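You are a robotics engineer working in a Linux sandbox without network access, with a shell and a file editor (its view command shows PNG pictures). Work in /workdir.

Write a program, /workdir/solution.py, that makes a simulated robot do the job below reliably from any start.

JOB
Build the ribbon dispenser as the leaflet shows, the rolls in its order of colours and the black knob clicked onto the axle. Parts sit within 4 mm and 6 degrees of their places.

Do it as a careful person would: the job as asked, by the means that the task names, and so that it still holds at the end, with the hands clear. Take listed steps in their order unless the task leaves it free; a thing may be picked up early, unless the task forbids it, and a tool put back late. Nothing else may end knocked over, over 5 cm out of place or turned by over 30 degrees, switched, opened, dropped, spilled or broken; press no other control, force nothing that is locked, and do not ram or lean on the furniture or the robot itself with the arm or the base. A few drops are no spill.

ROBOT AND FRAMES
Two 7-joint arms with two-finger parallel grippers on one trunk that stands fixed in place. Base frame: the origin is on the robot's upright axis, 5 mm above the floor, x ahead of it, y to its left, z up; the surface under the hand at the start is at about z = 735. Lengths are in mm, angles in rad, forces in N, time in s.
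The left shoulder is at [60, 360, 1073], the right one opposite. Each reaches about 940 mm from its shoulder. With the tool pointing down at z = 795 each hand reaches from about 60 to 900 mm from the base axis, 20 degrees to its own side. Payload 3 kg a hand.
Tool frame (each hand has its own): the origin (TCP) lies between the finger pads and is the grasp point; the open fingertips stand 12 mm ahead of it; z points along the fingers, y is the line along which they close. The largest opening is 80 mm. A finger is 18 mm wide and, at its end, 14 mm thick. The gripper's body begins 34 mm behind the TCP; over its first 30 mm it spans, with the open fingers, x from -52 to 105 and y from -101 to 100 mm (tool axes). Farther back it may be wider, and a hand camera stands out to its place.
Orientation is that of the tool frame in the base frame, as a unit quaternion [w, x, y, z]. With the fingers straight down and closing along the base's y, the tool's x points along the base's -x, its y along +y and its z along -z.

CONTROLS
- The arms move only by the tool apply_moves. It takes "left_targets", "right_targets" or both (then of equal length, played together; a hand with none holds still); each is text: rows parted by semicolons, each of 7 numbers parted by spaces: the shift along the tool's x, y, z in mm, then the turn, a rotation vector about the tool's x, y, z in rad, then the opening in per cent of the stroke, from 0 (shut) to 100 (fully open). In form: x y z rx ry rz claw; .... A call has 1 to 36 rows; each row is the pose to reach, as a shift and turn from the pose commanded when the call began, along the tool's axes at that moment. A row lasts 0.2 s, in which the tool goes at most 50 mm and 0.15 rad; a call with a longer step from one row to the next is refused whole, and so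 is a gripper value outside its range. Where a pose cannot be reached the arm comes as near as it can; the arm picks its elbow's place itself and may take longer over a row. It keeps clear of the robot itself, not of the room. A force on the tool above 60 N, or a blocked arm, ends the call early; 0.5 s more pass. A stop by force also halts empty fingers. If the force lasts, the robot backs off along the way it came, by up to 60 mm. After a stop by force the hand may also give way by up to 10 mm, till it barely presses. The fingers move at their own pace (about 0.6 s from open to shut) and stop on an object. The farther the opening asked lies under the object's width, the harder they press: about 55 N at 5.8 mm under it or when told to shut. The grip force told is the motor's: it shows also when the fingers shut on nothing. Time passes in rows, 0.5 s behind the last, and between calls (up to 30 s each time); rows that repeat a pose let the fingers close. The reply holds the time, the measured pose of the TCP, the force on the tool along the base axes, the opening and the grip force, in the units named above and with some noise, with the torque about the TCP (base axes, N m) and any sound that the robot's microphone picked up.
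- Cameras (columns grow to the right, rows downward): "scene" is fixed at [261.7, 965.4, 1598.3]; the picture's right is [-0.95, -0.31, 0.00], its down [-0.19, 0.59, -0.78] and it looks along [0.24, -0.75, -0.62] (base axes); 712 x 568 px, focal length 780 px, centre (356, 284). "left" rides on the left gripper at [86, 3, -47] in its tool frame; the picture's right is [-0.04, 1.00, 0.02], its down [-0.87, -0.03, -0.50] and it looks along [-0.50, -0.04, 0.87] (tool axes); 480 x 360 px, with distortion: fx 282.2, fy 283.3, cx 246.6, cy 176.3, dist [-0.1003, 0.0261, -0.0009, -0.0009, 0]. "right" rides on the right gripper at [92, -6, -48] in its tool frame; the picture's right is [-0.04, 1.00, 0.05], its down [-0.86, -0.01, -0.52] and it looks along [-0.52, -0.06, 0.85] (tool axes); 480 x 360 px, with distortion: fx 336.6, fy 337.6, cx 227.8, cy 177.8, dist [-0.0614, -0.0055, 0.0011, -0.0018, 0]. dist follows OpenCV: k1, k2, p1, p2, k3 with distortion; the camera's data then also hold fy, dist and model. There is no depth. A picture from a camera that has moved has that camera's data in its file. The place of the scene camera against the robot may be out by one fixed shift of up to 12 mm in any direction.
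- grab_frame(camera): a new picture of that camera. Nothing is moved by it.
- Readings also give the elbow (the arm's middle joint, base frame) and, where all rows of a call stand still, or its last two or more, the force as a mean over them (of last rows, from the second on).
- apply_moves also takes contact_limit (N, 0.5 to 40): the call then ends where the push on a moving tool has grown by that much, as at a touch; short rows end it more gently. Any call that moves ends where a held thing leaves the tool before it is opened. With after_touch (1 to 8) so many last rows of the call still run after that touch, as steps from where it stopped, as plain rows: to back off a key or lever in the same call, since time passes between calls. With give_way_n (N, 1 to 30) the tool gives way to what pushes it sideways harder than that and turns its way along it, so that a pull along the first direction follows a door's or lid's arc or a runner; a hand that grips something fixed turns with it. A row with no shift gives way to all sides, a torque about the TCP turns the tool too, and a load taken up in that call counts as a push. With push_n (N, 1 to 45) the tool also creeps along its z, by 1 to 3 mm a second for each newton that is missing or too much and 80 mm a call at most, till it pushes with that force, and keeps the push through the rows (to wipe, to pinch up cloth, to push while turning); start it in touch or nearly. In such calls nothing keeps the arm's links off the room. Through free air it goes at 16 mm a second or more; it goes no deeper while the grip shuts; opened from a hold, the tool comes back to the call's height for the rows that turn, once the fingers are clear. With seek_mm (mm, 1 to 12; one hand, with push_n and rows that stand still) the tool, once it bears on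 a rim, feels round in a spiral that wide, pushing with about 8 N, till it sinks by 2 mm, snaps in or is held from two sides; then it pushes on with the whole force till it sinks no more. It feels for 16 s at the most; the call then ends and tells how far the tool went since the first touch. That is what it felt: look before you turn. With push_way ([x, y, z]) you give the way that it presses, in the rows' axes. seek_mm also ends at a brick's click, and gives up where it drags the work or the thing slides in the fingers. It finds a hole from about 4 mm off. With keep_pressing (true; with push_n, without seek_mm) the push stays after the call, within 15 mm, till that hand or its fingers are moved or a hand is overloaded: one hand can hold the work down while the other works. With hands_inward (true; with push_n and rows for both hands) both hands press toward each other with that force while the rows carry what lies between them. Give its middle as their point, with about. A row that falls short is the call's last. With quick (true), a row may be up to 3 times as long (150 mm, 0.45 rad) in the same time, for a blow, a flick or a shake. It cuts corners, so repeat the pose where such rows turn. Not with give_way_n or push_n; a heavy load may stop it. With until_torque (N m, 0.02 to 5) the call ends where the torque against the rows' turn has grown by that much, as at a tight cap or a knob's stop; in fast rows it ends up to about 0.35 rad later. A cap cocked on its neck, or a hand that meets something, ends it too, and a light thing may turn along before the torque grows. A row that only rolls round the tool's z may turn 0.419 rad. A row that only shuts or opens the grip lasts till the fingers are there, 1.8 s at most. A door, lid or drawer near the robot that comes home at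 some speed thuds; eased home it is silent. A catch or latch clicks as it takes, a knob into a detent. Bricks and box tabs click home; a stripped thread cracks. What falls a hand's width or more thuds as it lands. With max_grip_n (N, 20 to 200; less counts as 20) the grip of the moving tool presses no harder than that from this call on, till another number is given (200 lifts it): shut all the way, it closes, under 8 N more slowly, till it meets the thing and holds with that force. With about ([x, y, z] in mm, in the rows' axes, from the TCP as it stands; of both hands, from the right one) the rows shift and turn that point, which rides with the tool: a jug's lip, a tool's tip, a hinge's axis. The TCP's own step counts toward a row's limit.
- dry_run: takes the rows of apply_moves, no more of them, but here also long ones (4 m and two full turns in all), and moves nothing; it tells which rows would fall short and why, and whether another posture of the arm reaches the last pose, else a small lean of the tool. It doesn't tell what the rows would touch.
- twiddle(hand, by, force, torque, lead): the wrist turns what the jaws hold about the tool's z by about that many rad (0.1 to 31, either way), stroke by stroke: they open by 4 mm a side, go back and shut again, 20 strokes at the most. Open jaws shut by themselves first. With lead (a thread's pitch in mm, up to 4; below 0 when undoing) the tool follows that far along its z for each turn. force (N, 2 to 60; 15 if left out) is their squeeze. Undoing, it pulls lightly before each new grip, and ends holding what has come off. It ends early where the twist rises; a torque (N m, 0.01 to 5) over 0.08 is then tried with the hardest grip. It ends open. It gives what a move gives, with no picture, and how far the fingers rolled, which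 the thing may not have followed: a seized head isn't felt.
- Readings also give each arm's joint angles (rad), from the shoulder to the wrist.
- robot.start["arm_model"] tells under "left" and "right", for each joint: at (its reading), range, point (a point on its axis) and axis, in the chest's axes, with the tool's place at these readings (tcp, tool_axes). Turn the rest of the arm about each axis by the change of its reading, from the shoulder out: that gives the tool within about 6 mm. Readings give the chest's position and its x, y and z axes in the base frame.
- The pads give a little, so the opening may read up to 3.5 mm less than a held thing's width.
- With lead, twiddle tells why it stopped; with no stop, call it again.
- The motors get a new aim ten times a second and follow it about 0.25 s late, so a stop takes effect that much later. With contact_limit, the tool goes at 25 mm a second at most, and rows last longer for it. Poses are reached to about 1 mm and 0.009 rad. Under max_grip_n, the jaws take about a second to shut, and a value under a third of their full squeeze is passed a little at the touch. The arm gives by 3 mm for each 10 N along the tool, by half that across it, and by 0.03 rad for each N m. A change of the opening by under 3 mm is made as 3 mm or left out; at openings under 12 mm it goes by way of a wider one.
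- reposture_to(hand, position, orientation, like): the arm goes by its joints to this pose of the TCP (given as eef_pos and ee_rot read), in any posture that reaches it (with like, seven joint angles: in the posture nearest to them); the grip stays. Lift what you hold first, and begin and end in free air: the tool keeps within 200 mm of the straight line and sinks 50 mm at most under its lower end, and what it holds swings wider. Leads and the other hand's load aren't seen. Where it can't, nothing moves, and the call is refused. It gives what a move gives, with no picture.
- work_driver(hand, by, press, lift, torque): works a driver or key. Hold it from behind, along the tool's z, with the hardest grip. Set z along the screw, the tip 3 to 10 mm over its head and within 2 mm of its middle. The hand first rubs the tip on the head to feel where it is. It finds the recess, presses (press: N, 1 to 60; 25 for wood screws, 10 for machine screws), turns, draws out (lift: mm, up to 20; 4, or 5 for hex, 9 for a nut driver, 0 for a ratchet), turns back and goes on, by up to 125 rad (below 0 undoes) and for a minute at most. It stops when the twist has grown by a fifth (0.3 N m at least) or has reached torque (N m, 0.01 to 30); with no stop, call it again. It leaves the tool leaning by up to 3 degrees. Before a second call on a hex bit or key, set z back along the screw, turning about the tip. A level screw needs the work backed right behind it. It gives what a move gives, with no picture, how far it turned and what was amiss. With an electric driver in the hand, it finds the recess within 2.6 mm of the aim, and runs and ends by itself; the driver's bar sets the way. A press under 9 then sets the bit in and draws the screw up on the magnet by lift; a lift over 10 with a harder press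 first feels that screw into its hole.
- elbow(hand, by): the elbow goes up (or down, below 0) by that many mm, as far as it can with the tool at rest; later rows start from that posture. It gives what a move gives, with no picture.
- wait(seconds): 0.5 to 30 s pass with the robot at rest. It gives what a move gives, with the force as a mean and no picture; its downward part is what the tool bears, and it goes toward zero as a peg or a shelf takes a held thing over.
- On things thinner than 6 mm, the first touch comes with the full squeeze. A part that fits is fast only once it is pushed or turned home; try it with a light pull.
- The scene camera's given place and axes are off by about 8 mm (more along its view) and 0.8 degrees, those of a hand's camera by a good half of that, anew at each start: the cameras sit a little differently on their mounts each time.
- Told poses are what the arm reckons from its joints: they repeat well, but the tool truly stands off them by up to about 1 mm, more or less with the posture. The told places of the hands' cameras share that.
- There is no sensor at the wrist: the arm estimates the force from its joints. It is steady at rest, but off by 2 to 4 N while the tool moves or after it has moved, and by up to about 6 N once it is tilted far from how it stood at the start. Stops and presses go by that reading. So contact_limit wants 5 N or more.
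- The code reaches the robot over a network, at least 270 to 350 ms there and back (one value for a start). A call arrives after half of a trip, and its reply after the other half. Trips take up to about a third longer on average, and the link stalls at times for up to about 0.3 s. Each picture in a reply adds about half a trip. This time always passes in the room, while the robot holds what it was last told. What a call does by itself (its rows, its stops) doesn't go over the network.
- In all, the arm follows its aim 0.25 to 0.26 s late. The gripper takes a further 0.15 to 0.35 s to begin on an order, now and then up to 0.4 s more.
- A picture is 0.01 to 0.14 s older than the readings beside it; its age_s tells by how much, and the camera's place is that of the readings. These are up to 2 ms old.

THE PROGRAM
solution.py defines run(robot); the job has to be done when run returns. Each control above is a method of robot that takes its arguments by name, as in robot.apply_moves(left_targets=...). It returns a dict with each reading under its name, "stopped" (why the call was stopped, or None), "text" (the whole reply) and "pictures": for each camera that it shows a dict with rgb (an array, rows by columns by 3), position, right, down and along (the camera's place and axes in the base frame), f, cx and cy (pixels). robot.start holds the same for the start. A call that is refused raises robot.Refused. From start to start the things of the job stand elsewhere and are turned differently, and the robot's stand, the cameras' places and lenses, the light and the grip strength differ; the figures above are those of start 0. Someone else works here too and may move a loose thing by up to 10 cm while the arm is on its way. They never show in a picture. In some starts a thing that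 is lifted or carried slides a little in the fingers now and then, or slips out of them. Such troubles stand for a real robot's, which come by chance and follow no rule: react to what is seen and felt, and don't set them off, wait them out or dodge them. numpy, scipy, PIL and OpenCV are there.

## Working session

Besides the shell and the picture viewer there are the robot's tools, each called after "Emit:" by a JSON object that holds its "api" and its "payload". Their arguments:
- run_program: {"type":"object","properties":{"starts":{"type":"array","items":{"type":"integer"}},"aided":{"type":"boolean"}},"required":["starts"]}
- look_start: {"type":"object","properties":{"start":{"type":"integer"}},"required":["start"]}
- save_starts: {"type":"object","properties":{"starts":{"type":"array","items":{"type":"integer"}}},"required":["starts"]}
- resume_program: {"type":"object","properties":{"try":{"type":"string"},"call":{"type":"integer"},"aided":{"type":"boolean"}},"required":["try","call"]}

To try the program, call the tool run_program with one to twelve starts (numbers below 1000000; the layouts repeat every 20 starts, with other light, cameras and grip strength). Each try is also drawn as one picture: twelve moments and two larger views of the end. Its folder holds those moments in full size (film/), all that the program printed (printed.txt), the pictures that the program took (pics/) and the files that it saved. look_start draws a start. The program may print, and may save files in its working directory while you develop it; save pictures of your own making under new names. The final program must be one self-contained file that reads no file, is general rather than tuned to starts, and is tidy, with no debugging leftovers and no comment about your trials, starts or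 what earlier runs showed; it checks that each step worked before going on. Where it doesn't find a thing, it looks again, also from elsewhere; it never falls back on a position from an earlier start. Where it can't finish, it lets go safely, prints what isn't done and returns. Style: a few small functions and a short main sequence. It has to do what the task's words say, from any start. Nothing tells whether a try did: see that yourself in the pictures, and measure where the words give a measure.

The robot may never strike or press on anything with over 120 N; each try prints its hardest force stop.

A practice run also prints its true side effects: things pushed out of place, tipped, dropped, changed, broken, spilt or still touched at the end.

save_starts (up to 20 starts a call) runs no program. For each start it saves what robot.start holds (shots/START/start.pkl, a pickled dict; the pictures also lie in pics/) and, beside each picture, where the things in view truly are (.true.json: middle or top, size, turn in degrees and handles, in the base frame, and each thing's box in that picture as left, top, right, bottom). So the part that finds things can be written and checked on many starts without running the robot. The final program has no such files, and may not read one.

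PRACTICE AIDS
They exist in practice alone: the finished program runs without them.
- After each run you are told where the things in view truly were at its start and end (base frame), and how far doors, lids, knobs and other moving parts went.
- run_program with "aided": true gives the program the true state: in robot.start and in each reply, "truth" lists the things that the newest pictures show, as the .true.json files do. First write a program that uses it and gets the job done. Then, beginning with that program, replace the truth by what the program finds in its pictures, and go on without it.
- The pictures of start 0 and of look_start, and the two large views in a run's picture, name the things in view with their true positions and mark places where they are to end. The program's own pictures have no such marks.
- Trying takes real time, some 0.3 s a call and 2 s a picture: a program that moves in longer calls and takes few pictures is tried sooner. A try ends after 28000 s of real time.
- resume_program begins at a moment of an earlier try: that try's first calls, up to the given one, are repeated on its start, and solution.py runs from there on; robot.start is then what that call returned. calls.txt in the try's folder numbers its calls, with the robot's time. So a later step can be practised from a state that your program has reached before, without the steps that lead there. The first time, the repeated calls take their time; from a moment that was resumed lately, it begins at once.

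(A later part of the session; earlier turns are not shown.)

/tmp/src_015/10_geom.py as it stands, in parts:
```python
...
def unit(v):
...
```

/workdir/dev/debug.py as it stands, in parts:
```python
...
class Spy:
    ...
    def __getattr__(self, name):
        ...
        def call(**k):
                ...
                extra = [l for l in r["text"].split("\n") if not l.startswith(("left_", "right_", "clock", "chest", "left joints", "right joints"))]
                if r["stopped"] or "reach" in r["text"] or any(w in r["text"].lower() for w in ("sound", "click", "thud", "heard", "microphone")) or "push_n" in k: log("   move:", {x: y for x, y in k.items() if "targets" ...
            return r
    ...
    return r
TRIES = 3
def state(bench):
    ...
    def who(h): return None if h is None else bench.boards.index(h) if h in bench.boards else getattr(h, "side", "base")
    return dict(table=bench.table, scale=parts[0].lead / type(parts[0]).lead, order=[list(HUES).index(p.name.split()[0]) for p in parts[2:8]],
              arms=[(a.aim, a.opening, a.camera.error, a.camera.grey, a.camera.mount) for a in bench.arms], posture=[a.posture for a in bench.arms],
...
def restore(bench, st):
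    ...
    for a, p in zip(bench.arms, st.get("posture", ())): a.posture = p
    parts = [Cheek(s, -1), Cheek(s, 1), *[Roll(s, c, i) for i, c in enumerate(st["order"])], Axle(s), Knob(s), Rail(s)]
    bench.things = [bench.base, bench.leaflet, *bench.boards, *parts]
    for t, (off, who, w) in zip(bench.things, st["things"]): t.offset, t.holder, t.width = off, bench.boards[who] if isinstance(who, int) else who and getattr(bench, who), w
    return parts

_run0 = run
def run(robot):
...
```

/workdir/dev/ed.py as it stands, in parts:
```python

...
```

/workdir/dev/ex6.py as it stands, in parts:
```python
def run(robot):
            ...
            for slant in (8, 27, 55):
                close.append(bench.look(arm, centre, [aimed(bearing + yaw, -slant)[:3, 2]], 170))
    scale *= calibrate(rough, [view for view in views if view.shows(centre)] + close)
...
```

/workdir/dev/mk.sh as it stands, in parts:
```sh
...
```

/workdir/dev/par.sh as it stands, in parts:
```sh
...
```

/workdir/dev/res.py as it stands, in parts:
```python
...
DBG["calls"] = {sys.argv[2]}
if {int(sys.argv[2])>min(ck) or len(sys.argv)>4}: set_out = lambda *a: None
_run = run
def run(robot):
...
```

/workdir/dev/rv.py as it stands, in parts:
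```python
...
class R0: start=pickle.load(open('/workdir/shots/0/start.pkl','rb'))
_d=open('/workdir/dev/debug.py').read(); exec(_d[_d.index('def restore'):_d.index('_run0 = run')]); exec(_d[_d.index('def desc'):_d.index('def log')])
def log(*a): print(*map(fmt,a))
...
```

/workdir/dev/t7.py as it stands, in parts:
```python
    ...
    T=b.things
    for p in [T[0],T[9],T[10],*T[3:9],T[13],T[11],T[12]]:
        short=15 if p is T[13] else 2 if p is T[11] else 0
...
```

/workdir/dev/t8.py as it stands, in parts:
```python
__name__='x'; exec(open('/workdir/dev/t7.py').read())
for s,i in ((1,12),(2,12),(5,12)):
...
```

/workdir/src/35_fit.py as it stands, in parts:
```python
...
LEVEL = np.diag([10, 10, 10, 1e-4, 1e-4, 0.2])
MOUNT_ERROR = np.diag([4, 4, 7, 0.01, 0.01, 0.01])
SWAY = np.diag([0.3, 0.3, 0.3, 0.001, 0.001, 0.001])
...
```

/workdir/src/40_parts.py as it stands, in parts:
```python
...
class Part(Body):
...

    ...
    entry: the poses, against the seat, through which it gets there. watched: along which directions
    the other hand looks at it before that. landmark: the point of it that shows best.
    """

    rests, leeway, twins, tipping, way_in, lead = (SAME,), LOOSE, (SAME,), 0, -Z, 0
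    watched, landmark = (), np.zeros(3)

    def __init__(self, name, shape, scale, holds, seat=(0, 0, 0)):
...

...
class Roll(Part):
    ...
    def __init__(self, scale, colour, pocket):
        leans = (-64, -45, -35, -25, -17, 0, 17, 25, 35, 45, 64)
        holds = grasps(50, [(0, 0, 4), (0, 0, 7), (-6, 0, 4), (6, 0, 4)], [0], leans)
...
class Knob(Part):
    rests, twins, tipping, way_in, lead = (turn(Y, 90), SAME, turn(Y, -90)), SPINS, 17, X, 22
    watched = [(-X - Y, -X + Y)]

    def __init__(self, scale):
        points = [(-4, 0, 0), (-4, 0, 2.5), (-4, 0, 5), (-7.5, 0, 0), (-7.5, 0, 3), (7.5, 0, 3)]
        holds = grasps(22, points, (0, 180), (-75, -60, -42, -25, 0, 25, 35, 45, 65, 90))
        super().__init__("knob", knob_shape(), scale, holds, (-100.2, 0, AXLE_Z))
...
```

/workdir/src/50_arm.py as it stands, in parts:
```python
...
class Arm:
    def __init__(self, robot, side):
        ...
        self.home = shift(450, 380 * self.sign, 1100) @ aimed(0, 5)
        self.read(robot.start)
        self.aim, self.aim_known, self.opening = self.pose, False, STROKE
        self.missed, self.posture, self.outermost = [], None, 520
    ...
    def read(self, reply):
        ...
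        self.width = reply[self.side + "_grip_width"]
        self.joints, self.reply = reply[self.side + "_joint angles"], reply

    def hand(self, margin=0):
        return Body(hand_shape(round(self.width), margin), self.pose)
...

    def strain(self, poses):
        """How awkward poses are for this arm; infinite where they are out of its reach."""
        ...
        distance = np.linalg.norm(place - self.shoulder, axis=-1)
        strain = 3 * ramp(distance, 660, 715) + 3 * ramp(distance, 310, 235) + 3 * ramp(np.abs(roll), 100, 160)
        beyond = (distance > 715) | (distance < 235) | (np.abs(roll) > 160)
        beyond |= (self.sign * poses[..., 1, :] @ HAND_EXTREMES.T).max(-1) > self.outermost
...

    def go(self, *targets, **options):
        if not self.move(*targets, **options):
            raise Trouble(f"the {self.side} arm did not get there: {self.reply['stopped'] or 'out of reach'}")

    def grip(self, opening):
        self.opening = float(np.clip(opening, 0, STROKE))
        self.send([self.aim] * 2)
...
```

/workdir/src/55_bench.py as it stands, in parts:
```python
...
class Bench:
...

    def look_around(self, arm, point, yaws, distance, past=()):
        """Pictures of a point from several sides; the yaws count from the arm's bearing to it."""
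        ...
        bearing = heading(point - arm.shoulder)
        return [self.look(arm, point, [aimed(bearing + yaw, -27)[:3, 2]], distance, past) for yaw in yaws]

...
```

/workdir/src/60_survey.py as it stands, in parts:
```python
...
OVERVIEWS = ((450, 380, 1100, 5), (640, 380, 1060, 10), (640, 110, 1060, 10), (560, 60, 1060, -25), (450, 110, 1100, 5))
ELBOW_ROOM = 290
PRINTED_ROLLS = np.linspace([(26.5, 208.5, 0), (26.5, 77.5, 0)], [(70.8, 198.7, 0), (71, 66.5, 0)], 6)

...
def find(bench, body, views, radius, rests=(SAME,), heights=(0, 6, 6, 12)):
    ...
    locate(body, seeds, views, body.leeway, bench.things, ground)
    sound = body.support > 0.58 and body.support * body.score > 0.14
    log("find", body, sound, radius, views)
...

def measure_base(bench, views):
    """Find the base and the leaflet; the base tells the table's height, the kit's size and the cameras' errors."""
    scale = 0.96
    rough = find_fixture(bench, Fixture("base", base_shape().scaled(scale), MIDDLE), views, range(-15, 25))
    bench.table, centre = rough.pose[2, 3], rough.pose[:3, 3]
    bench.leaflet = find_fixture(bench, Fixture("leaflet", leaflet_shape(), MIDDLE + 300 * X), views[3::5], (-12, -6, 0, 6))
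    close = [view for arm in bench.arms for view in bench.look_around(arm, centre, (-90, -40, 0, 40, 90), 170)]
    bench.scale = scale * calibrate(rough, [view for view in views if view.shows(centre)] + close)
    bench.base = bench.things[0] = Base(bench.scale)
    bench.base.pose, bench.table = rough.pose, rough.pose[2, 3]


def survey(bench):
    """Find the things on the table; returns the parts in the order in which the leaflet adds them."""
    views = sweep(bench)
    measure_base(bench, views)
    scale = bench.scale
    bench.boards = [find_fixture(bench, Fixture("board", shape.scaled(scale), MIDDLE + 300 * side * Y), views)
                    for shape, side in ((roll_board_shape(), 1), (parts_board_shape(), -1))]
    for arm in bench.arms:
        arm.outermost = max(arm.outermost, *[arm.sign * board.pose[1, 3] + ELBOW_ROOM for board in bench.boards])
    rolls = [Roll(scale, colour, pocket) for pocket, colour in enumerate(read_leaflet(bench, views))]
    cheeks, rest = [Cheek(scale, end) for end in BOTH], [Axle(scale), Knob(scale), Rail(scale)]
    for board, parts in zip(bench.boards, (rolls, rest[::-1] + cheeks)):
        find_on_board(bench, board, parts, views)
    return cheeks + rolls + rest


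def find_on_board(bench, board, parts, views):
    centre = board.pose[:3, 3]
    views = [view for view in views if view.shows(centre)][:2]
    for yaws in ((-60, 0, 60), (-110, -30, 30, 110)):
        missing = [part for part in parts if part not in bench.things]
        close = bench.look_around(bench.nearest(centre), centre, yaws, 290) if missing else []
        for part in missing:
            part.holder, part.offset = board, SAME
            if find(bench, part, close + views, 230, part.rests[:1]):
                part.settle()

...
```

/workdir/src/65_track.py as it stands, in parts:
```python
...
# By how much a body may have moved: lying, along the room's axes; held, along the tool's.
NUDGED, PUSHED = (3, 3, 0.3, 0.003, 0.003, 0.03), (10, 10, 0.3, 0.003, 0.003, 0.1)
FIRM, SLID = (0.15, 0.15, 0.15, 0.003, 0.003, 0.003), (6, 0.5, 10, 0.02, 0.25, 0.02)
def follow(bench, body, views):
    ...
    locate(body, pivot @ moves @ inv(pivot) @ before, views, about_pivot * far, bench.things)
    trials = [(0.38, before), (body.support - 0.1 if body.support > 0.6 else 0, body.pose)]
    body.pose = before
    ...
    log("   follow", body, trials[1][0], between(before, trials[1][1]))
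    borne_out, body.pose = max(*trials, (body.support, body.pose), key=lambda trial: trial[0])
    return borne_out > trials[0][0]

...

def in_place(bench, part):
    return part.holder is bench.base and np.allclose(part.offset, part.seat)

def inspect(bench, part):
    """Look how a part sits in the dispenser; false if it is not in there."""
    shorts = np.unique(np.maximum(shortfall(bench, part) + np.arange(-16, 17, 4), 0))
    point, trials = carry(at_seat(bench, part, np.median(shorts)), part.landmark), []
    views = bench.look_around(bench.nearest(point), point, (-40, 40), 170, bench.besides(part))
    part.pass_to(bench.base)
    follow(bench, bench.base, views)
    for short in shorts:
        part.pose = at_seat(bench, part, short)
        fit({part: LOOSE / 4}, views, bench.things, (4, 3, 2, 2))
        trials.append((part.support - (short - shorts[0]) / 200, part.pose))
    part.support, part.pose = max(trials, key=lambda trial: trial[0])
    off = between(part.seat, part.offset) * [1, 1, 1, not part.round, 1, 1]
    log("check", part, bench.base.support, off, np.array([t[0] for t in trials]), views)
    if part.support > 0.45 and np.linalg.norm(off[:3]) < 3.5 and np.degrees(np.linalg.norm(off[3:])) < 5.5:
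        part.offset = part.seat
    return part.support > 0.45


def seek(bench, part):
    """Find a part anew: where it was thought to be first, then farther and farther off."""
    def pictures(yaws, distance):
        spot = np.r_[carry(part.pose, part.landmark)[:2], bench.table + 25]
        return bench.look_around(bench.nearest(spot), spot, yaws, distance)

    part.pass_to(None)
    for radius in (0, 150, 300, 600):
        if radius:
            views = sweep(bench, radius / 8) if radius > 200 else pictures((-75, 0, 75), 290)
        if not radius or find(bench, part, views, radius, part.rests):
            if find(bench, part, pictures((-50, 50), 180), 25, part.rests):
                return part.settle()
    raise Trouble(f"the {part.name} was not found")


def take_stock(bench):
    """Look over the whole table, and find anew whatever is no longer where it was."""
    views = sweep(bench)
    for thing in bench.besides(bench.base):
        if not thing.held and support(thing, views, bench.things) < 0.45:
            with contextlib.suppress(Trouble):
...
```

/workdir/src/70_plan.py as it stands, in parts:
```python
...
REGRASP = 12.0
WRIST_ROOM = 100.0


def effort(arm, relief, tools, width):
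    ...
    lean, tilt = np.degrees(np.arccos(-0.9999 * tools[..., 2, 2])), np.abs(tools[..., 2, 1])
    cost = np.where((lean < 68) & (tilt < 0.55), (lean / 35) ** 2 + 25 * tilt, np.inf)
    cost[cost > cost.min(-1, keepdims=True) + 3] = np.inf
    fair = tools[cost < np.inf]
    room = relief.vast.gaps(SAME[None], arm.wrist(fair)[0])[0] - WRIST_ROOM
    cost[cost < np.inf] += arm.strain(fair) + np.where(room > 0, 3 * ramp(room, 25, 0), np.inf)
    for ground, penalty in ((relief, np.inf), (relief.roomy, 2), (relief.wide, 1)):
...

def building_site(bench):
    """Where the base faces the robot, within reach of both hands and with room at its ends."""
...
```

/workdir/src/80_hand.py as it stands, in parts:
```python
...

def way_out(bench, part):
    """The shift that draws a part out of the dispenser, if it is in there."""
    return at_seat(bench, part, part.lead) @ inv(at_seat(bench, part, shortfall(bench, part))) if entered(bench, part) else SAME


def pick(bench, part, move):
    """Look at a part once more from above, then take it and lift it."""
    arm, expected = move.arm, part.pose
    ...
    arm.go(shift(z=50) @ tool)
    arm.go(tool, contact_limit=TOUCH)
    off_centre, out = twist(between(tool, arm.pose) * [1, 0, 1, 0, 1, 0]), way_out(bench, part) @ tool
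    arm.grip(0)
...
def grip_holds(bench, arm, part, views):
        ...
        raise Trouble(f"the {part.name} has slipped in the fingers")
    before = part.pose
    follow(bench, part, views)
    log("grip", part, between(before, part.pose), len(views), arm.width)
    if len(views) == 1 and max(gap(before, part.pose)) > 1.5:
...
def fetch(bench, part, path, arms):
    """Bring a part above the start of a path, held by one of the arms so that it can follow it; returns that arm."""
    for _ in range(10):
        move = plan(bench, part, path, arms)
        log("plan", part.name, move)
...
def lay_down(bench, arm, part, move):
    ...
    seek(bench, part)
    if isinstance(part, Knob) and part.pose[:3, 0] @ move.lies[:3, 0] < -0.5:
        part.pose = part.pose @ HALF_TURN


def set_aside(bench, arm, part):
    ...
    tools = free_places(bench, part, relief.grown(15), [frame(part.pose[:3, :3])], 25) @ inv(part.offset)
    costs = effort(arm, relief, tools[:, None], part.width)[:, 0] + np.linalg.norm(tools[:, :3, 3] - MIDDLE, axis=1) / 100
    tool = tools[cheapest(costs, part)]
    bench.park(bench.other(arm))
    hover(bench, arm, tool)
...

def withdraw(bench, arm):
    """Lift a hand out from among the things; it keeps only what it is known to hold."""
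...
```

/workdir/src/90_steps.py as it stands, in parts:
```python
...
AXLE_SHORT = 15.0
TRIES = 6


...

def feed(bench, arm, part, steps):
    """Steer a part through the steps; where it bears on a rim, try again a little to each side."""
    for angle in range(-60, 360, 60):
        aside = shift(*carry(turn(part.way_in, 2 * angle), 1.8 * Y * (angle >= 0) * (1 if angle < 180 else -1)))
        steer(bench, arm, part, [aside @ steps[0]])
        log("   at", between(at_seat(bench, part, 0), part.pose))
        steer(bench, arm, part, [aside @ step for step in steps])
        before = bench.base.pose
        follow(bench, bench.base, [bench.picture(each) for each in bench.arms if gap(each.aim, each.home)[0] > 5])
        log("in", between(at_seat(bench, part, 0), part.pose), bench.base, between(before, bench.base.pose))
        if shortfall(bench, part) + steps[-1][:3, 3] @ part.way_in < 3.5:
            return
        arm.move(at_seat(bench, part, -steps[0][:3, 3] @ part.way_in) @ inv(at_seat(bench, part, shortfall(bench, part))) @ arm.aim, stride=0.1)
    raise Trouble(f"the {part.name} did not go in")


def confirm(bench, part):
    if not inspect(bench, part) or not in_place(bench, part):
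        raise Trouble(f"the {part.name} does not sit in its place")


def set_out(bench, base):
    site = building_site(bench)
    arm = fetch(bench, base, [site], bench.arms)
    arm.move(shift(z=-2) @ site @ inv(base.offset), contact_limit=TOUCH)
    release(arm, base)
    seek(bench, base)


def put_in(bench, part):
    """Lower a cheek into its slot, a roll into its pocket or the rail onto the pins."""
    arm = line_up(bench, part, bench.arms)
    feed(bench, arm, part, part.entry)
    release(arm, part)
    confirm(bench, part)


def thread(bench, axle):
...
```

```bash
cd /workdir; python3 - <<'EOF'
exec(open('/workdir/dev/ed.py').read())
sub('70','''    room = relief.vast.gaps(SAME[None], arm.wrist(fair)[0])[0] - WRIST_ROOM
    cost[cost < np.inf] += arm.strain(fair) + np.where(room > 0, 3 * ramp(room, 25, 0), np.inf)''','''    room = relief.vast.gaps(SAME[None], arm.underside(fair))[0]
    cost[cost < np.inf] += arm.strain(fair) + np.where(room > 0, 3 * ramp(room, 30, 0), np.inf)''')
sub('70','WRIST_ROOM = 100.0\n','')
sub('70','lean < 68','lean < 53')
sub('50','    def strain(self, poses):','''    def underside(self, poses):
        """The lowest point of the wrist's housing, which dips as the axis of its joint tilts."""
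        place = self.wrist(poses)[0]
        axis = unit(np.cross(poses[..., :3, 2], place - poses[..., :3, 3]))
        return place - (72 + 75 * np.abs(axis[..., 2:])) * Z

    def strain(self, poses):''')
sub('40','leans = (-64, -45, -35, -25, -17, 0, 17, 25, 35, 45, 64)','leans = (-43, -35, -25, -17, -10, 0, 10, 17, 25, 35, 43)')
sub('/workdir/dev/t7.py','*T[3:9],','*T[3:9][::-1],')
sub('60','return cheeks + rolls + rest','return cheeks + rolls[::-1] + rest')
EOF
time dev/par.sh dev/t7.py 0 1 5 6 7 12 13 14 15 19 | grep -v "backing" | cut -c1-250
```

```text
0: site [610. -30.] -105 1s
   knob w20[-7.  3.] r(y-184 l-25 d542 r133)>r(y-210 l48 d491 r30)@[520.   0.]0 w20[-4.  5.] l(y-30 l-25 d448 r58)>l(y-105 l-25 d558 r-52) 3s
1: site [610. -40.] -90 1s
   axle w8[9. 3.] r(y90 l-1 d505 r47)>r(y-0 l-0 d409 r-65)@[ 520. -200.]0 w21[92.  4.] r(y-0 l-25 d295 r-85)>r(y-270 l-25 d492 r44) 1s
   knob w21[-7. -0.] r(y-249 l-25 d486 r71)>r(y-180 l48 d672 r41)@[520. 300.]0 w21[-4.  5.] l(y0 l-25 d340 r58)>l(y-90 l-25 d519 r-37) 3s
   rail !!!!!! 0s
5: site [580. 130.] -80 1s
   knob w21[-7. -0.] r(y89 l-25 d584 r47)>r(y-240 l48 d532 r23)@[ 620. -150.]0 w21[-4.  5.] l(y-60 l-25 d612 r18)>l(y-80 l-25 d418 r-42) 4s
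6: site [600.   0.] -90 1s
   knob w21[-7.  3.] r(y6 l-25 d480 r-26)>r(y-210 l48 d568 r27)@[520. 100.]0 w21[-4.  5.] l(y-30 l-25 d396 r44)>l(y-90 l-25 d495 r-40) 3s
7: site [610.   0.] -80 1s
   blue roll w47[0. 4.] l(y-112 l10 d665 r-53)>l(y-180 l10 d644 r-102)@[720.   0.]0 w47[-0.  4.] r(y0 l-10 d644 r-78)>r(y-260 l-10 d553 r32) 3s
   knob w20[-7.  3.] r(y-120 l48 d605 r-124)>r(y30 l-25 d456 r-30)@[ 620. -150.]0 w20[-4.  5.] l(y30 l-25 d662 r136)>l(y-80 l-25 d477 r-29) 3s
12: site [610. -10.] -90 1s
   knob w21[-7.  3.] r(y26 l-25 d571 r-28)>r(y-210 l48 d492 r30)@[520.   0.]0 w21[-4.  5.] l(y-30 l-25 d449 r58)>l(y-90 l-25 d508 r-39) 3s
13: site [610.  30.] -85 1s
   axle w20[90.  6.] r(y79 l1 d513 r35)>r(y-0 l-0 d419 r-77)@[ 570. -100.]0 w20[90.  6.] r(y-0 l-12 d391 r-84)>r(y-265 l-12 d533 r32) 1s
   knob w20[-7.  3.] r(y-232 l-25 d701 r95)>r(y-240 l48 d504 r25)@[ 620. -200.]0 w20[-4.  5.] l(y-60 l-25 d643 r22)>l(y-85 l-25 d480 r-38) 3s
14: site [640. -40.] -95 1s
   knob w22[-7. -0.] r(y-1 l-25 d691 r-27)>r(y-60 l48 d578 r-99)@[ 620. -200.]0 w22[-4.  2.] r(y-240 l-0 d507 r59)>r(y-60 l-0 d494 r-116)@[ 620. -250.]0 w22[-4.  5.] l(y-60 l-25 d679 r26)>l(y-95 l-25 d556 r-43) 5s
15: site [590.  20.] -85 1s
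   knob w21[-7.  3.] r(y-224 l-25 d610 r107)>r(y-180 l48 d519 r42)@[470. 150.]0 w21[-4.  5.] l(y0 l-25 d335 r89)>l(y-85 l-25 d463 r-36) 3s
19: site [660. 100.] -95 0s
   axle !!!!!! 1s
   knob !!!!!! 2s
real	0m43.499s
user	1m20.431s
sys	0m1.831s
```

```bash
cd /workdir; cat > /tmp/a.py <<'EOF'
__name__='x'; exec(open('/workdir/dev/t7.py').read())
b=world(19); T=b.things; site=building_site(b); b.base.pose=site
for p in T[3:11]: p.pose=site@p.seat
for p in (T[13],T[11]):
    print(p.name,p.pose[:3,3],p.pose[:3,0]); rel=b.relief(p); a=b.right; out=[]
    for g,w,c in p.grasps:
        tools=p.pose@np.array(p.twins)@g; lean=np.degrees(np.arccos(-.9999*tools[:,2,2])); ok=(lean<53)&(abs(tools[:,2,1])<.1)
        for t in tools[ok]:
            if np.linalg.norm(a.wrist(t)[0]-a.shoulder)<730:
                gp=rel.gaps(t[None],hand_points(w))[0]
                out.append((-min(gp.min(),1)-min(0,rel.vast.gaps(SAME[None],a.underside(t[None]))[0,0])/10,f"{g[:3:2,3].round()} w{w} {desc(a,t)} strain {a.strain(t):.1f} room {rel.vast.gaps(SAME[None],a.underside(t[None]))[0,0]:.0f} gap {gp.min():.1f} {hand_points(w)[gp.argmin()]}"))
    for o in sorted(out)[:8]: print('  ',o[1])
    p.pose=site@p.seat
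vs,tr,sc,bp=loadc(19); t=[t for t in tr if 'axle' in t['name']][0]; c=np.array(t['centre'],float); print(t)
vv=sorted([v for v in vs if v.shows(c)],key=lambda v:np.linalg.norm(v.project(c)-[240,150]))[:2]
tile([draw(v,[],1.3) for v in vv],2,'/tmp/a.png')
EOF
python3 /tmp/a.py
```

```text
axle [993.83  58.95 744.05] [-0.16  0.99  0.03]
knob [ 934. -210.  759.] [ 0.  0. -1.]
   [-7.  0.] w21 r(y-166 l30 d728 r143) strain inf room 55 gap 1.2 [-6.5 31.  12. ]
   [-7.  0.] w21 r(y-181 l30 d729 r116) strain inf room 50 gap 1.2 [-6.5 31.  12. ]
   [-7.  3.] w21 r(y-151 l30 d729 r168) strain inf room 47 gap 1.2 [-6.5 31.  12. ]
   [-7.  3.] w21 r(y-166 l30 d725 r143) strain inf room 55 gap 1.2 [-6.5 31.  12. ]
   [-7.  3.] w21 r(y-181 l30 d726 r116) strain inf room 50 gap 1.2 [-6.5 31.  12. ]
   [-7.  3.] w21 r(y-136 l48 d722 r-150) strain inf room -6 gap 0.7 [-56.  -6. -41.]
   [-7.  0.] w21 r(y-136 l48 d724 r-150) strain inf room -7 gap 0.7 [-56.   0. -41.]
   [-7.  0.] w21 r(y-166 l48 d713 r150) strain 5.4 room -15 gap 0.7 [-56.  20. -41.]
{'name': 'steel axle', 'centre': [789.0, -155.0, 762.0], 'size': [21.0, 21.0, 198.0], 'yaw': -21.0, 'tilt': 90, 'foot_top_z': [750.0, 775.0]}
```

View /tmp/a.png

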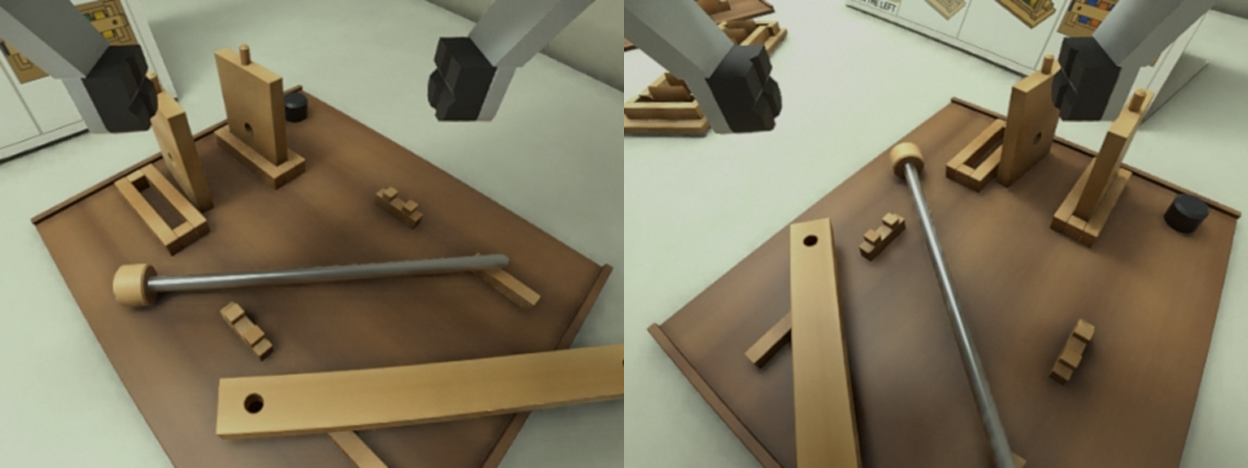

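```bash
cd /workdir; python3 - <<'EOF'
exec(open('/workdir/dev/ed.py').read())
# parts
sub('40','''        points = [(-4, 0, 0), (-4, 0, 2.5), (-4, 0, 5), (-7.5, 0, 0), (-7.5, 0, 3), (7.5, 0, 3)]
        holds = grasps(22, points, (0, 180), (-75, -60, -42, -25, 0, 25, 35, 45, 65, 90))''',
'''        points = [(-4, 0, 3), (-4, 0, 5), (-7.5, 0, 0), (-7.5, 0, 4.5), (7.5, 0, 3)]
        holds = grasps(22, points, (0, 180), (-75, -60, -52, -42, -25, 0, 25, 35, 45, 65, 90))''')
sub('40','''    the other hand looks at it before that. landmark: the point of it that shows best.
''','''    the other hand looks at it before that. landmark: the point of it that shows best.
    needs_snap: it has yet to click home. done: it has been seen in its place.
''')
sub('40','    watched, landmark = (), np.zeros(3)\n','    watched, landmark, needs_snap, done = (), np.zeros(3), False, False\n')
sub('40','    watched = [(-X - Y, -X + Y)]\n','    watched, needs_snap = [(-X - Y, -X + Y)], True\n')
# arm
sub('50','ramp(distance, 660, 715)','ramp(distance, 660, 718)'); sub('50','distance > 715','distance > 718')
sub('50','''        self.read(robot.start)
''','''        self.snaps = 0
        self.read(robot.start)
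''')
sub('50','''reply[self.side + "_joint angles"], reply
''','''reply[self.side + "_joint angles"], reply
        self.snaps += "snap" in reply.get("text", "")
''')
cut('50','    def go(self','    def grip','''    def go(self, *targets, **options):
        self.move(*targets, **options)
        if max(gap(targets[-1], self.pose)) > 3.5:
            raise Trouble(f"the {self.side} arm did not get to its aim")

''')
# survey
sub('60','sound = body.support > 0.58 and body.support * body.score > 0.14','sound = body.support + body.score > 0.82 and body.support * body.score > 0.14')
cut('60','def measure_base','def survey','''def measure_base(bench, views):
    """Find the base and the leaflet; the base tells the table's height, the kit's size and the cameras' errors."""
    scale = 0.96
    rough = find_fixture(bench, Fixture("base", base_shape().scaled(scale), MIDDLE), views, range(-15, 25))
    bench.table, centre = rough.pose[2, 3], rough.pose[:3, 3]
    bench.leaflet = Fixture("leaflet", leaflet_shape(), MIDDLE + 300 * X)
    find_fixture(bench, bench.leaflet, views[3::5], (-12, -6, 0, 6))
    views = [view for view in views if view.shows(centre)]
    for arm in bench.arms:
        views += bench.look_around(arm, centre, (-90, -30, 30, 90), 170, slant=42)
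        views += bench.look_around(arm, centre, (80, 0, -80), 170, slant=15)
    scale *= calibrate(rough, views)
    with contextlib.suppress(Trouble):
        rough.pose = shift(z=feel_height(bench, rough.pose @ shift(0, -44 * scale, FLOOR_Z * scale))) @ rough.pose
        scale *= fit({rough: GROUNDED}, views, reaches=(4, 3, 3, 2, 2), calibrate=True)
    bench.base = bench.things[0] = Base(scale)
    bench.base.pose, bench.table, bench.scale = rough.pose, rough.pose[2, 3], scale


def feel_height(bench, spot):
    """How much higher than it was seen a level spot lies, from a light touch of the shut fingers."""
    arm = bench.nearest(spot[:3, 3])
    tool = min((spot @ shift(z=FINGERTIP) @ aimed(yaw) for yaw in (-90, 90)), key=arm.strain)
    bench.park(bench.other(arm))
    hover(bench, arm, tool)
    arm.opening = 0
    arm.move(shift(z=8) @ tool, stride=0.4)
    arm.move(shift(z=-8) @ tool, stride=0.03, contact_limit=6)
    rise, arm.opening = arm.pose[2, 3] - tool[2, 3] - GIVING_WAY, STROKE / 8
    arm.move(bench.above(tool))
    arm.opening = STROKE
    log("felt", rise)
    if abs(rise) > 4.5:
        raise Trouble("the base was not felt where it was seen")
    return rise


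''')
sub('60','rise, arm.opening = arm.pose[2, 3] - tool[2, 3] - GIVING_WAY, STROKE / 8','rise = arm.pose[2, 3] - tool[2, 3] - GIVING_WAY')
sub('60','ELBOW_ROOM = 290\n','ELBOW_ROOM, GIVING_WAY = 290, 0.6\n')
sub('35','MOUNT_ERROR =','GROUNDED = np.diag([10, 10, 1e-3, 1e-4, 1e-4, 0.2])\nMOUNT_ERROR =')
sub('55','def look_around(self, arm, point, yaws, distance, past=()):','def look_around(self, arm, point, yaws, distance, past=(), slant=27):')
sub('55','aimed(bearing + yaw, -27)','aimed(bearing + yaw, -slant)')
# track
sub('65','(3, 3, 0.3, 0.003, 0.003, 0.03), (10, 10, 0.3, 0.003, 0.003, 0.1)','(3, 3, 0.02, 2e-4, 2e-4, 0.03), (10, 10, 0.02, 2e-4, 2e-4, 0.1)')
sub('65','trials = [(0.38, before),','trials = [(0.55 if body is bench.base else 0.4, before),')
sub('65','''    borne_out, body.pose = max(*trials, (body.support, body.pose), key=lambda trial: trial[0])
''','''    borne_out, pose = max(*trials, (body.support, body.pose), key=lambda trial: trial[0])
    body.pose = before @ twist(between(before, pose) * [1, 1, 1, not body.round, 1, 1])
''')
cut('65','def in_place','def inspect','')
cut('65','def inspect',None,'''def inspect(bench, part):
    """Look whether a part sits in its place, or else how far short of it; false if it is not in the dispenser."""
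    shorts = np.unique(np.maximum(shortfall(bench, part) + np.arange(-16, 17, 4), 0))
    point, trials = carry(at_seat(bench, part, np.median(shorts)), part.landmark), []
    part.pass_to(bench.base)
    views = bench.look_around(bench.nearest(point), point, (-40, 40), 170, bench.besides(part))
    if not follow(bench, bench.base, views):
        raise Trouble("the base is not where it was seen")
    for short, leeway, favour in [(0, np.diag(FIRM) * 2, 0.1), *[(short, LOOSE / 4, 0) for short in shorts]]:
        part.pose = at_seat(bench, part, short)
        fit({part: leeway}, views, bench.things, (4, 3, 2, 2))
        trials.append((part.support + favour - max(short - shorts[0], 0) / 200, part.pose))
    borne_out, part.pose = max(trials, key=lambda trial: trial[0])
    off = between(part.seat, part.offset) * [1, 1, 1, not part.round, 1, 1]
    log("check", part, bench.base.support, off, [round(float(t[0]), 2) for t in trials], views)
    seated = borne_out > 0.55 and np.linalg.norm(off[:3]) < 3.5 and np.degrees(np.linalg.norm(off[3:])) < 5.5
    part.offset, part.done = part.seat if seated else part.offset, seated and not part.needs_snap
    return borne_out > 0.55


def seek(bench, part):
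    """Find a part anew: where it was thought to be first, then farther and farther off."""
    def pictures(yaws, distance):
        spot = np.r_[carry(part.pose, part.landmark)[:2], bench.table + 25]
        return bench.look_around(bench.nearest(spot), spot, yaws, distance)

    part.pass_to(None)
    for radius in (0, 150, 300, 600):
        if radius:
            views = sweep(bench, radius / 8) if radius > 200 else pictures((-75, 0, 75), 290)
        if not radius or find(bench, part, views, radius, part.rests):
            if find(bench, part, pictures((-50, 50), 180), 25, part.rests):
                if isinstance(part, Knob) and hole_is_behind(bench, part):
                    part.pose = part.pose @ HALF_TURN
                return part.settle()
    raise Trouble(f"the {part.name} was not found")


def hole_is_behind(bench, knob):
    """Look at one end of the knob; true if its hole is at the other end than supposed."""
    axis, centre = knob.pose[:3, 0], knob.pose[:3, 3]
    view = bench.look(bench.nearest(centre), centre, [e * axis - 1.1 * Z for e in BOTH], past=bench.besides(knob))
    end = np.sign((view.pose[:3, 3] - centre) @ axis)
    rings = [carry(knob.pose @ spin, bench.scale * np.array([(8.5 * end, 2, 0), (8.5 * end, 7, 0)])) for spin in SPINS]
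    middle, around = view.image.mean(2)[view.index(view.project(rings))].T
    log("   hole", end, unit(view.pose[:3, 3] - centre) @ axis, middle.min() / np.median(around))
    return (middle.min() < 0.6 * np.median(around)) != (end > 0)


def find_again(bench, part):
    if not part.held and not (entered(bench, part) and inspect(bench, part)):
        seek(bench, part)


def take_stock(bench):
    """Look over the whole table, and find anew whatever is no longer where it was."""
    views = sweep(bench)
    for thing in bench.things:
        if not thing.held and thing is not bench.base and support(thing, views, bench.things) < 0.3:
            with contextlib.suppress(Trouble):
                find_again(bench, thing) if isinstance(thing, Part) else find_fixture(bench, thing, views)


''')
# hand
cut('80','def way_out','def pick','''def way_out(bench, part):
    """The shift that draws a part out of the dispenser, if it is in there."""
    depth = part.lead - shortfall(bench, part) if entered(bench, part) else 0
    return shift(*(bench.base.pose[:3, :3] @ part.way_in * -depth))


''')
sub('80','''    arm.go(tool, contact_limit=TOUCH)
    off_centre,''','''    arm.missed.append(tool)
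    arm.go(tool, contact_limit=TOUCH)
    arm.missed.pop()
    off_centre,''')
sub('80','''    before = part.pose
    follow(bench, part, views)
    log("grip",''','''    if isinstance(part, Knob):  # the fingers hide too much of it
        log("grip", part, arm.width)
        return True
    before = part.pose
    follow(bench, part, views)
    log("grip",''')
sub('80','''    for _ in range(10):
        move = plan''','''    if part not in bench.things or (isinstance(part, Knob) and part.holder in bench.boards):
        seek(bench, part)
    for _ in range(10):
        move = plan''')
sub('80','''    if isinstance(part, Knob) and part.pose[:3, 0] @ move.lies[:3, 0] < -0.5:
        part.pose = part.pose @ HALF_TURN
''','')
sub('80','''    costs = effort(arm, relief, tools[:, None], part.width)[:, 0] + np.linalg.norm(tools[:, :3, 3] - MIDDLE, axis=1) / 100
    tool = tools[cheapest(costs, part)]
''','''    costs = effort(arm, relief, shift(z=8) @ tools[:, None], part.width)[:, 0]
    tool = tools[cheapest(costs + np.linalg.norm(tools[:, :3, 3] - MIDDLE, axis=1) / 100, part)]
''')
sub('80','def withdraw','''def nudge(bench, part):
    """Push a part along the ground with the shut fingers, to where they can get round it."""
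    costs, arms, paths = zip(*pushes(bench, part), (np.inf, None, None))
    choice, = cheapest(np.array(costs), part)
    arm, (start, *_, end) = arms[choice], paths[choice]
    log("nudge", part, start[:3, 3], end[:3, 3])
    bench.park(bench.other(arm))
    arm.opening = 0
    hover(bench, arm, start, end)
    arm.go(start, contact_limit=TOUCH)
    arm.move(end, stride=0.1, contact_limit=TOUCH)
    arm.move(bench.above(arm.aim), stride=0.3)
    arm.opening, part.pose = STROKE, end @ inv(start) @ part.pose
    seek(bench, part)


def withdraw''')
sub('70','def building_site','''def hindrance(bench, relief, part, pose):
    """The least effort with which a part can be taken at a pose."""
    return holds(bench, relief, part, pose[None], part.grasps)[0].min()


def pushes(bench, part):
    """Ways to push a part along one of its axes, never toward the table's edge: cost, arm and the tool's path."""
    relief, centre, (bottom, top) = bench.relief(part), part.pose[:3, 3], np.percentile(part.corners[:, 2], (0, 100))
    axes = np.vstack([e * (part.pose @ twin)[:3, :3].T for twin in part.twins[::3] for e in BOTH])
    for yaw, distance in itertools.product(np.unique(heading(axes[np.abs(axes[:, 2]) < 0.5]).round()), (35, 70)):
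        track = shift(*centre[:2], bottom) @ turn(Z, yaw)
        slid = np.array([track @ shift(x) @ inv(track) @ part.pose for x in range(5, distance + 1, 5)])
        inward = on_table(bench, slid[-1, :3, 3]) or track[:3, 0] @ (MIDDLE - centre) > distance / 2
        if inward and relief.lean.clears(slid, part.points, -2.5).all():
            rear = carry(inv(track), part.corners)[:, 0].min() - 12
            cost = hindrance(bench, relief, part, slid[-1]) + distance / 35
            for arm, spin, rise in itertools.product(bench.arms, range(0, 360, 90), np.arange(2, top - bottom - 3, 4)):
                path = np.array([track @ shift(rear + x, 0, FINGERTIP + rise) for x in np.linspace(-10, distance, 6)])
                path = path @ aimed(spin)
                yield cost + rise / 4 + effort(arm, relief, path[:, None], 0).max(), arm, path


def building_site''')
# steps
sub('90','TRIES = 6\n','''TRIES = 7
ASIDES = ((0, 0), (1.8, 0), (-1.8, 0), (0.9, 1.6), (-0.9, -1.6), (-0.9, 1.6), (0.9, -1.6))
HARDEST_SQUEEZE = 52
''')
cut('90','def feed',None,'''def feed(bench, arm, part, steps):
    """Steer a part through the steps; where it bears on a rim, try again a little to each side."""
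    for across, up in ASIDES:
        aside = shift(*(across * Y + up * np.cross(part.way_in, Y)))
        steer(bench, arm, part, [aside @ steps[0]])
        log("   at", between(at_seat(bench, part, 0), part.pose))
        steer(bench, arm, part, [aside @ step for step in steps])
        before = bench.base.pose
        follow(bench, bench.base, [bench.picture(each) for each in bench.arms if gap(each.aim, each.home)[0] > 5])
        log("in", between(at_seat(bench, part, 0), part.pose), bench.base, between(before, bench.base.pose))
        if shortfall(bench, part) + steps[-1][:3, 3] @ part.way_in < 5.5:
            return
        arm.move(shift(*(bench.base.pose[:3, :3] @ part.way_in * -10)) @ arm.aim, stride=0.1)
    raise Trouble(f"the {part.name} did not go in")


def confirm(bench, part):
    inspect(bench, part)
    if not part.done:
        raise Trouble(f"the {part.name} is not home")


def set_out(bench, base):
    """Stand the base with its lettering toward the robot, where both hands can work on it."""
    site = building_site(bench)
    arm = fetch(bench, base, [site], bench.arms)
    arm.move(shift(z=-2) @ site @ inv(base.offset), contact_limit=TOUCH)
    release(arm, base)
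    seek(bench, base)
    if max(gap(site, base.pose)) > 12:
        raise Trouble("the base does not stand where it was put")
    base.done = True


def put_in(bench, part):
    """Lower a cheek into its slot, a roll into its pocket or the rail onto the pins."""
    arm = line_up(bench, part, bench.arms)
    feed(bench, arm, part, part.entry)
    release(arm, part)
    confirm(bench, part)


def thread(bench, axle):
    """Push the axle through the cheeks and rolls while the left camera watches the base."""
    if not entered(bench, axle) or shortfall(bench, axle) > AXLE_SHORT + 4:
        arm, base = line_up(bench, axle, [bench.right], AXLE_SHORT), bench.base
        bench.look(bench.left, carry(base.pose, (-70, 0, 20)), [base.pose[:3, 0] - Z])
        for start, end in ((axle.lead, axle.lead - 25), (32, AXLE_SHORT)):
            feed(bench, arm, axle, [shift(start), shift(end)])
        release(arm, axle)
    with backing(bench, bench.right, axle):
        follow(bench, bench.base, [bench.picture(arm) for arm in bench.arms])
    confirm(bench, axle)


@contextlib.contextmanager
def backing(bench, arm, part):
    """Push the axle or the knob lightly home with the tip of the shut fingers, and stay behind it meanwhile."""
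    rear = turn(Z, heading(part.way_in)) @ shift((part.shape.corners @ part.way_in).min())
    stances = np.array([rear @ aimed(0, lean) @ shift(9, 0, -10) for lean in (-30, -25, -20)])
    path = np.array([at_seat(bench, part, short) for short in (shortfall(bench, part) + 12, -1)])
    costs = effort(arm, bench.relief(part), (path @ stances[:, None])[:, :, None], 0).max((1, 2))
    start, end = path @ stances[cheapest(costs + np.arange(len(stances)), part)]
    arm.opening = 0
    hover(bench, arm, start, end)
    arm.go(start, contact_limit=TOUCH)
    arm.move(end, stride=0.07, contact_limit=TOUCH)
    log("backed", costs)
    part.holder, part.offset = bench.base, part.seat
    yield
    arm.go(start, shift(z=50) @ start, stride=0.3)
    arm.opening = STROKE


def squeeze(bench, knob, snaps):
    """Move the hands toward each other along the axle, step by step, until the knob has snapped on."""
    left, right = bench.arms
    way, starts = bench.base.pose[:3, 0], (left.aim, right.aim)

    def advance(distance):
        goal = shift(*(-distance * way)) @ starts[1]
        whole = left.send([shift(*(distance * way)) @ starts[0]] * 2, **right.rows([goal] * 2))
        right.read(left.reply)
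        right.aim, right.aim_known = goal if whole else right.pose, False
        log("   squeeze", distance, left.reply["left_wrist_force"], left.reply["right_wrist_force"], between(at_seat(bench, knob, 0), knob.pose), left.snaps)
        return whole and abs(left.reply["left_wrist_force"] @ way) < HARDEST_SQUEEZE

    for distance in np.arange(1.5, 20, 1.5):
        if left.snaps > snaps or not advance(distance):
            break
    knob.needs_snap = left.snaps == snaps
    advance(0)


def click_on(bench, knob):
    """Press the knob onto the axle's tip while the right hand holds against the axle's head."""
    axle, = [thing for thing in bench.things if isinstance(thing, Axle)]
    if knob.held or not entered(bench, knob):
        arm = line_up(bench, knob, [bench.left], 2)
        with backing(bench, bench.right, axle):
            snaps = arm.snaps
            feed(bench, arm, knob, knob.entry)
            squeeze(bench, knob, snaps)
            release(arm, knob)
    elif knob.needs_snap:
        with backing(bench, bench.right, axle), backing(bench, bench.left, knob):
            squeeze(bench, knob, bench.left.snaps)
    confirm(bench, knob)


STEPS = {Base: set_out, Cheek: put_in, Roll: put_in, Axle: thread, Knob: click_on, Rail: put_in}


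def recover(bench, part, thorough):
    """After a step has failed: get the hands clear and find out anew how things lie."""
    for arm in bench.arms:
        withdraw(bench, arm)
    if part.held and (thorough or abs(part.holder.width - part.width) > 2.5):
        set_aside(bench, part.holder, part)
    find_again(bench, bench.base)
    if thorough:
        bench.left.missed, bench.right.missed = [], []
        take_stock(bench)
    if part is not bench.base:
        find_again(bench, part)
    if not part.holder and np.isinf(hindrance(bench, bench.relief(part), part, part.pose)):
        nudge(bench, part)


def build(bench, parts):
    """Do the first step that is not yet done, until all are; after one that failed, look first how things lie."""
    failures, failed = collections.Counter(), None
    while missing := [part for part in parts if not part.done]:
        try:
            if failed:
                recover(bench, failed, thorough=failures[failed] % 2 == 0)
            else:
                bench.park(*bench.arms)
                checkpoint(bench)
                STEPS[type(missing[0])](bench, missing[0])
                bench.left.missed, bench.right.missed = [], []
            failed = None
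        except (Trouble, bench.robot.Refused) as trouble:
            log("TROUBLE", trouble)
            failed = failed or missing[0]
            failures[failed] += 1
            if failures[failed] == TRIES:
                raise


def stand_clear(bench):
    """Put down whatever the hands still hold and take them home."""
    for arm in bench.arms:
        with contextlib.suppress(Trouble, bench.robot.Refused):
            withdraw(bench, arm)
            if bench.load(arm):
                set_aside(bench, arm, bench.load(arm))
            bench.park(arm)


def run(robot):
    bench, parts = Bench(robot), []
    try:
        parts = bench.parts = survey(bench)
        build(bench, [bench.base, *parts])
        print("The ribbon dispenser is built.")
    except (Trouble, robot.Refused) as trouble:
        missing = ", ".join(part.name for part in parts if not part.done) or "all parts"
        print(f"Not finished, as {trouble}. Not in place: {missing}.")
    stand_clear(bench)
''')
sub('/workdir/dev/debug.py','''order=[list(HUES).index(p.name.split()[0]) for p in parts[2:8]],''','''order=[list(HUES).index(p.name.split()[0]) for p in parts[2:8]], rev=True, outer=[a.outermost for a in bench.arms],
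              flags=[(p.done, p.needs_snap) for p in [bench.base, *parts]], known=[p in bench.things for p in parts],''')
sub('/workdir/dev/debug.py','Roll(s, c, i) for','Roll(s, c, 5 - i if st.get("rev") else i) for')
sub('/workdir/dev/debug.py','''    return parts

_run0''','''    for p, f in zip([bench.base, *parts], st.get("flags", ())): p.done, p.needs_snap = f
    for a, o in zip(bench.arms, st.get("outer", ())): a.outermost = o
    for p, k in zip(parts, st.get("known", ())):
        if not k: bench.things.remove(p)
    return parts

_run0''')
sub('/workdir/dev/debug.py','"sound", "click",','"leant", "click",')
sub('/workdir/dev/debug.py','TRIES = 3','TRIES = 4')
sub('/workdir/dev/res.py','if {int(sys.argv[2])>min(ck) or len(sys.argv)>4}: set_out = lambda *a: None\n','')
EOF
dev/mk.sh; cat > /tmp/a.py <<'EOF'
__name__='x'; exec(open('/workdir/dev/t7.py').read())
for s in (1,2):
    b=world(s); T=b.things; site=building_site(b); b.base.pose=site
    for p in T[3:12]+[T[13]]: p.pose=site@p.seat
    p=T[12]; t0=time.time(); print(p.pose,hindrance(b,b.relief(p),p,p.pose))
    for c,a,path in sorted(pushes(b,p),key=lambda o:o[0])[:3]: print(c,desc(a,path[0]),path[0][:3,3],path[-1][:3,3])
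    print(time.time()-t0)
b=world(0); T=b.things; site=building_site(b); b.base.pose=site
for p,rest,h in ((T[9],turn(Y,90),4.9),(T[9],turn(X,90),27.9),(T[3],turn(Y,90),9.9),(T[11],turn(Y,-90),8.5),(T[12],turn(X,90),10.9)):
    old=p.pose; p.pose=shift(750,-60,b.table+h*.925)@turn(Z,20)@rest; o=p.name; t0=time.time()
    path=[site@shift(*(-p.way_in*k))@p.seat for k in np.linspace(p.lead,2,3)]
    try:
        for n in range(5):
            a,tool,end,w,_,lie=plan(b,p,path,[b.left] if p is T[11] else b.arms); o+=f" w{w} {desc(a,tool)}>{desc(a,end)}"
            if lie is None: break
            p.pose=lie
    except Trouble: o+='!!!'
    print(o,'%.0fs'%(time.time()-t0)); p.pose=old
EOF
python3 /tmp/a.py & python3 dev/t7.py 19 14 | cut -c1-250 > /tmp/o; wait; cat /tmp/o
```

```text
1887 lines
[[   0.42    0.83   -0.36  570.51]
 [  -0.91    0.39   -0.17 -438.47]
 [  -0.      0.39    0.92  746.14]
 [   0.      0.      0.      1.  ]] inf
inf l(y25 l-0 d864 r129) [ 539.98 -452.71  750.7 ] [ 580.76 -433.69  750.7 ]
inf l(y25 l-0 d863 r129) [ 539.98 -452.71  754.7 ] [ 580.76 -433.69  754.7 ]
inf l(y25 l-0 d862 r129) [ 539.98 -452.71  758.7 ] [ 580.76 -433.69  758.7 ]
1.2097201347351074
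[[   0.39   -0.92   -0.    587.84]
 [   0.92    0.39    0.   -151.83]
 [   0.     -0.      1.    754.78]
 [   0.      0.      0.      1.  ]] inf
21.1276662484601 r(y-23 l-0 d417 r-80) [ 541.88 -260.12  763.14] [ 559.46 -218.7   763.14]
21.142062539690393 r(y-203 l-0 d417 r100) [ 541.88 -260.12  763.14] [ 559.46 -218.7   763.14]
22.1276662484601 r(y-23 l-0 d416 r-80) [ 541.88 -260.12  767.14] [ 559.46 -218.7   767.14]
0.8634908199310303
left cheek!!! 9s
left cheek!!! 8s
red roll w46 r(y-235 l47 d674 r27)>r(y30 l-35 d433 r-63) w46 l(y-150 l-0 d507 r-67)>l(y-105 l-0 d575 r-30) 11s
knob w20 r(y35 l-25 d609 r-27)>r(y0 l48 d647 r-79) w20 l(y0 l-0 d439 r82)>l(y-105 l-0 d567 r-33) 6s
rail!!! 1s
19: site [660. 100.] -95 2s
   axle !!!!!! 2s
   backing [1.   0.74 0.51 0.33]
   knob w21[-7.  0.] r(y-166 l38 d718 r145)>r(y-75 l38 d600 r-120)@[670. -50.]-1 w21[-7.  0.] l(y-150 l48 d622 r-35)>l(y-60 l-25 d499 r-25)@[670. 250.]0 w21[-4.  5.] l(y-60 l-25 d501 r-25)>l(y-95 l-25 d543 r-54) 4s
14: site [640. -40.] -95 1s
   backing [1.   0.74 0.51 0.33]
   knob w22[-7. -0.] r(y-1 l-25 d691 r-27)>r(y-60 l48 d578 r-99)@[ 620. -200.]0 w22[-4.  3.] r(y-240 l-0 d507 r59)>r(y-60 l-0 d494 r-116)@[ 620. -250.]0 w22[-4.  5.] l(y-60 l-25 d679 r26)>l(y-95 l-25 d556 r-43) 6s
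```

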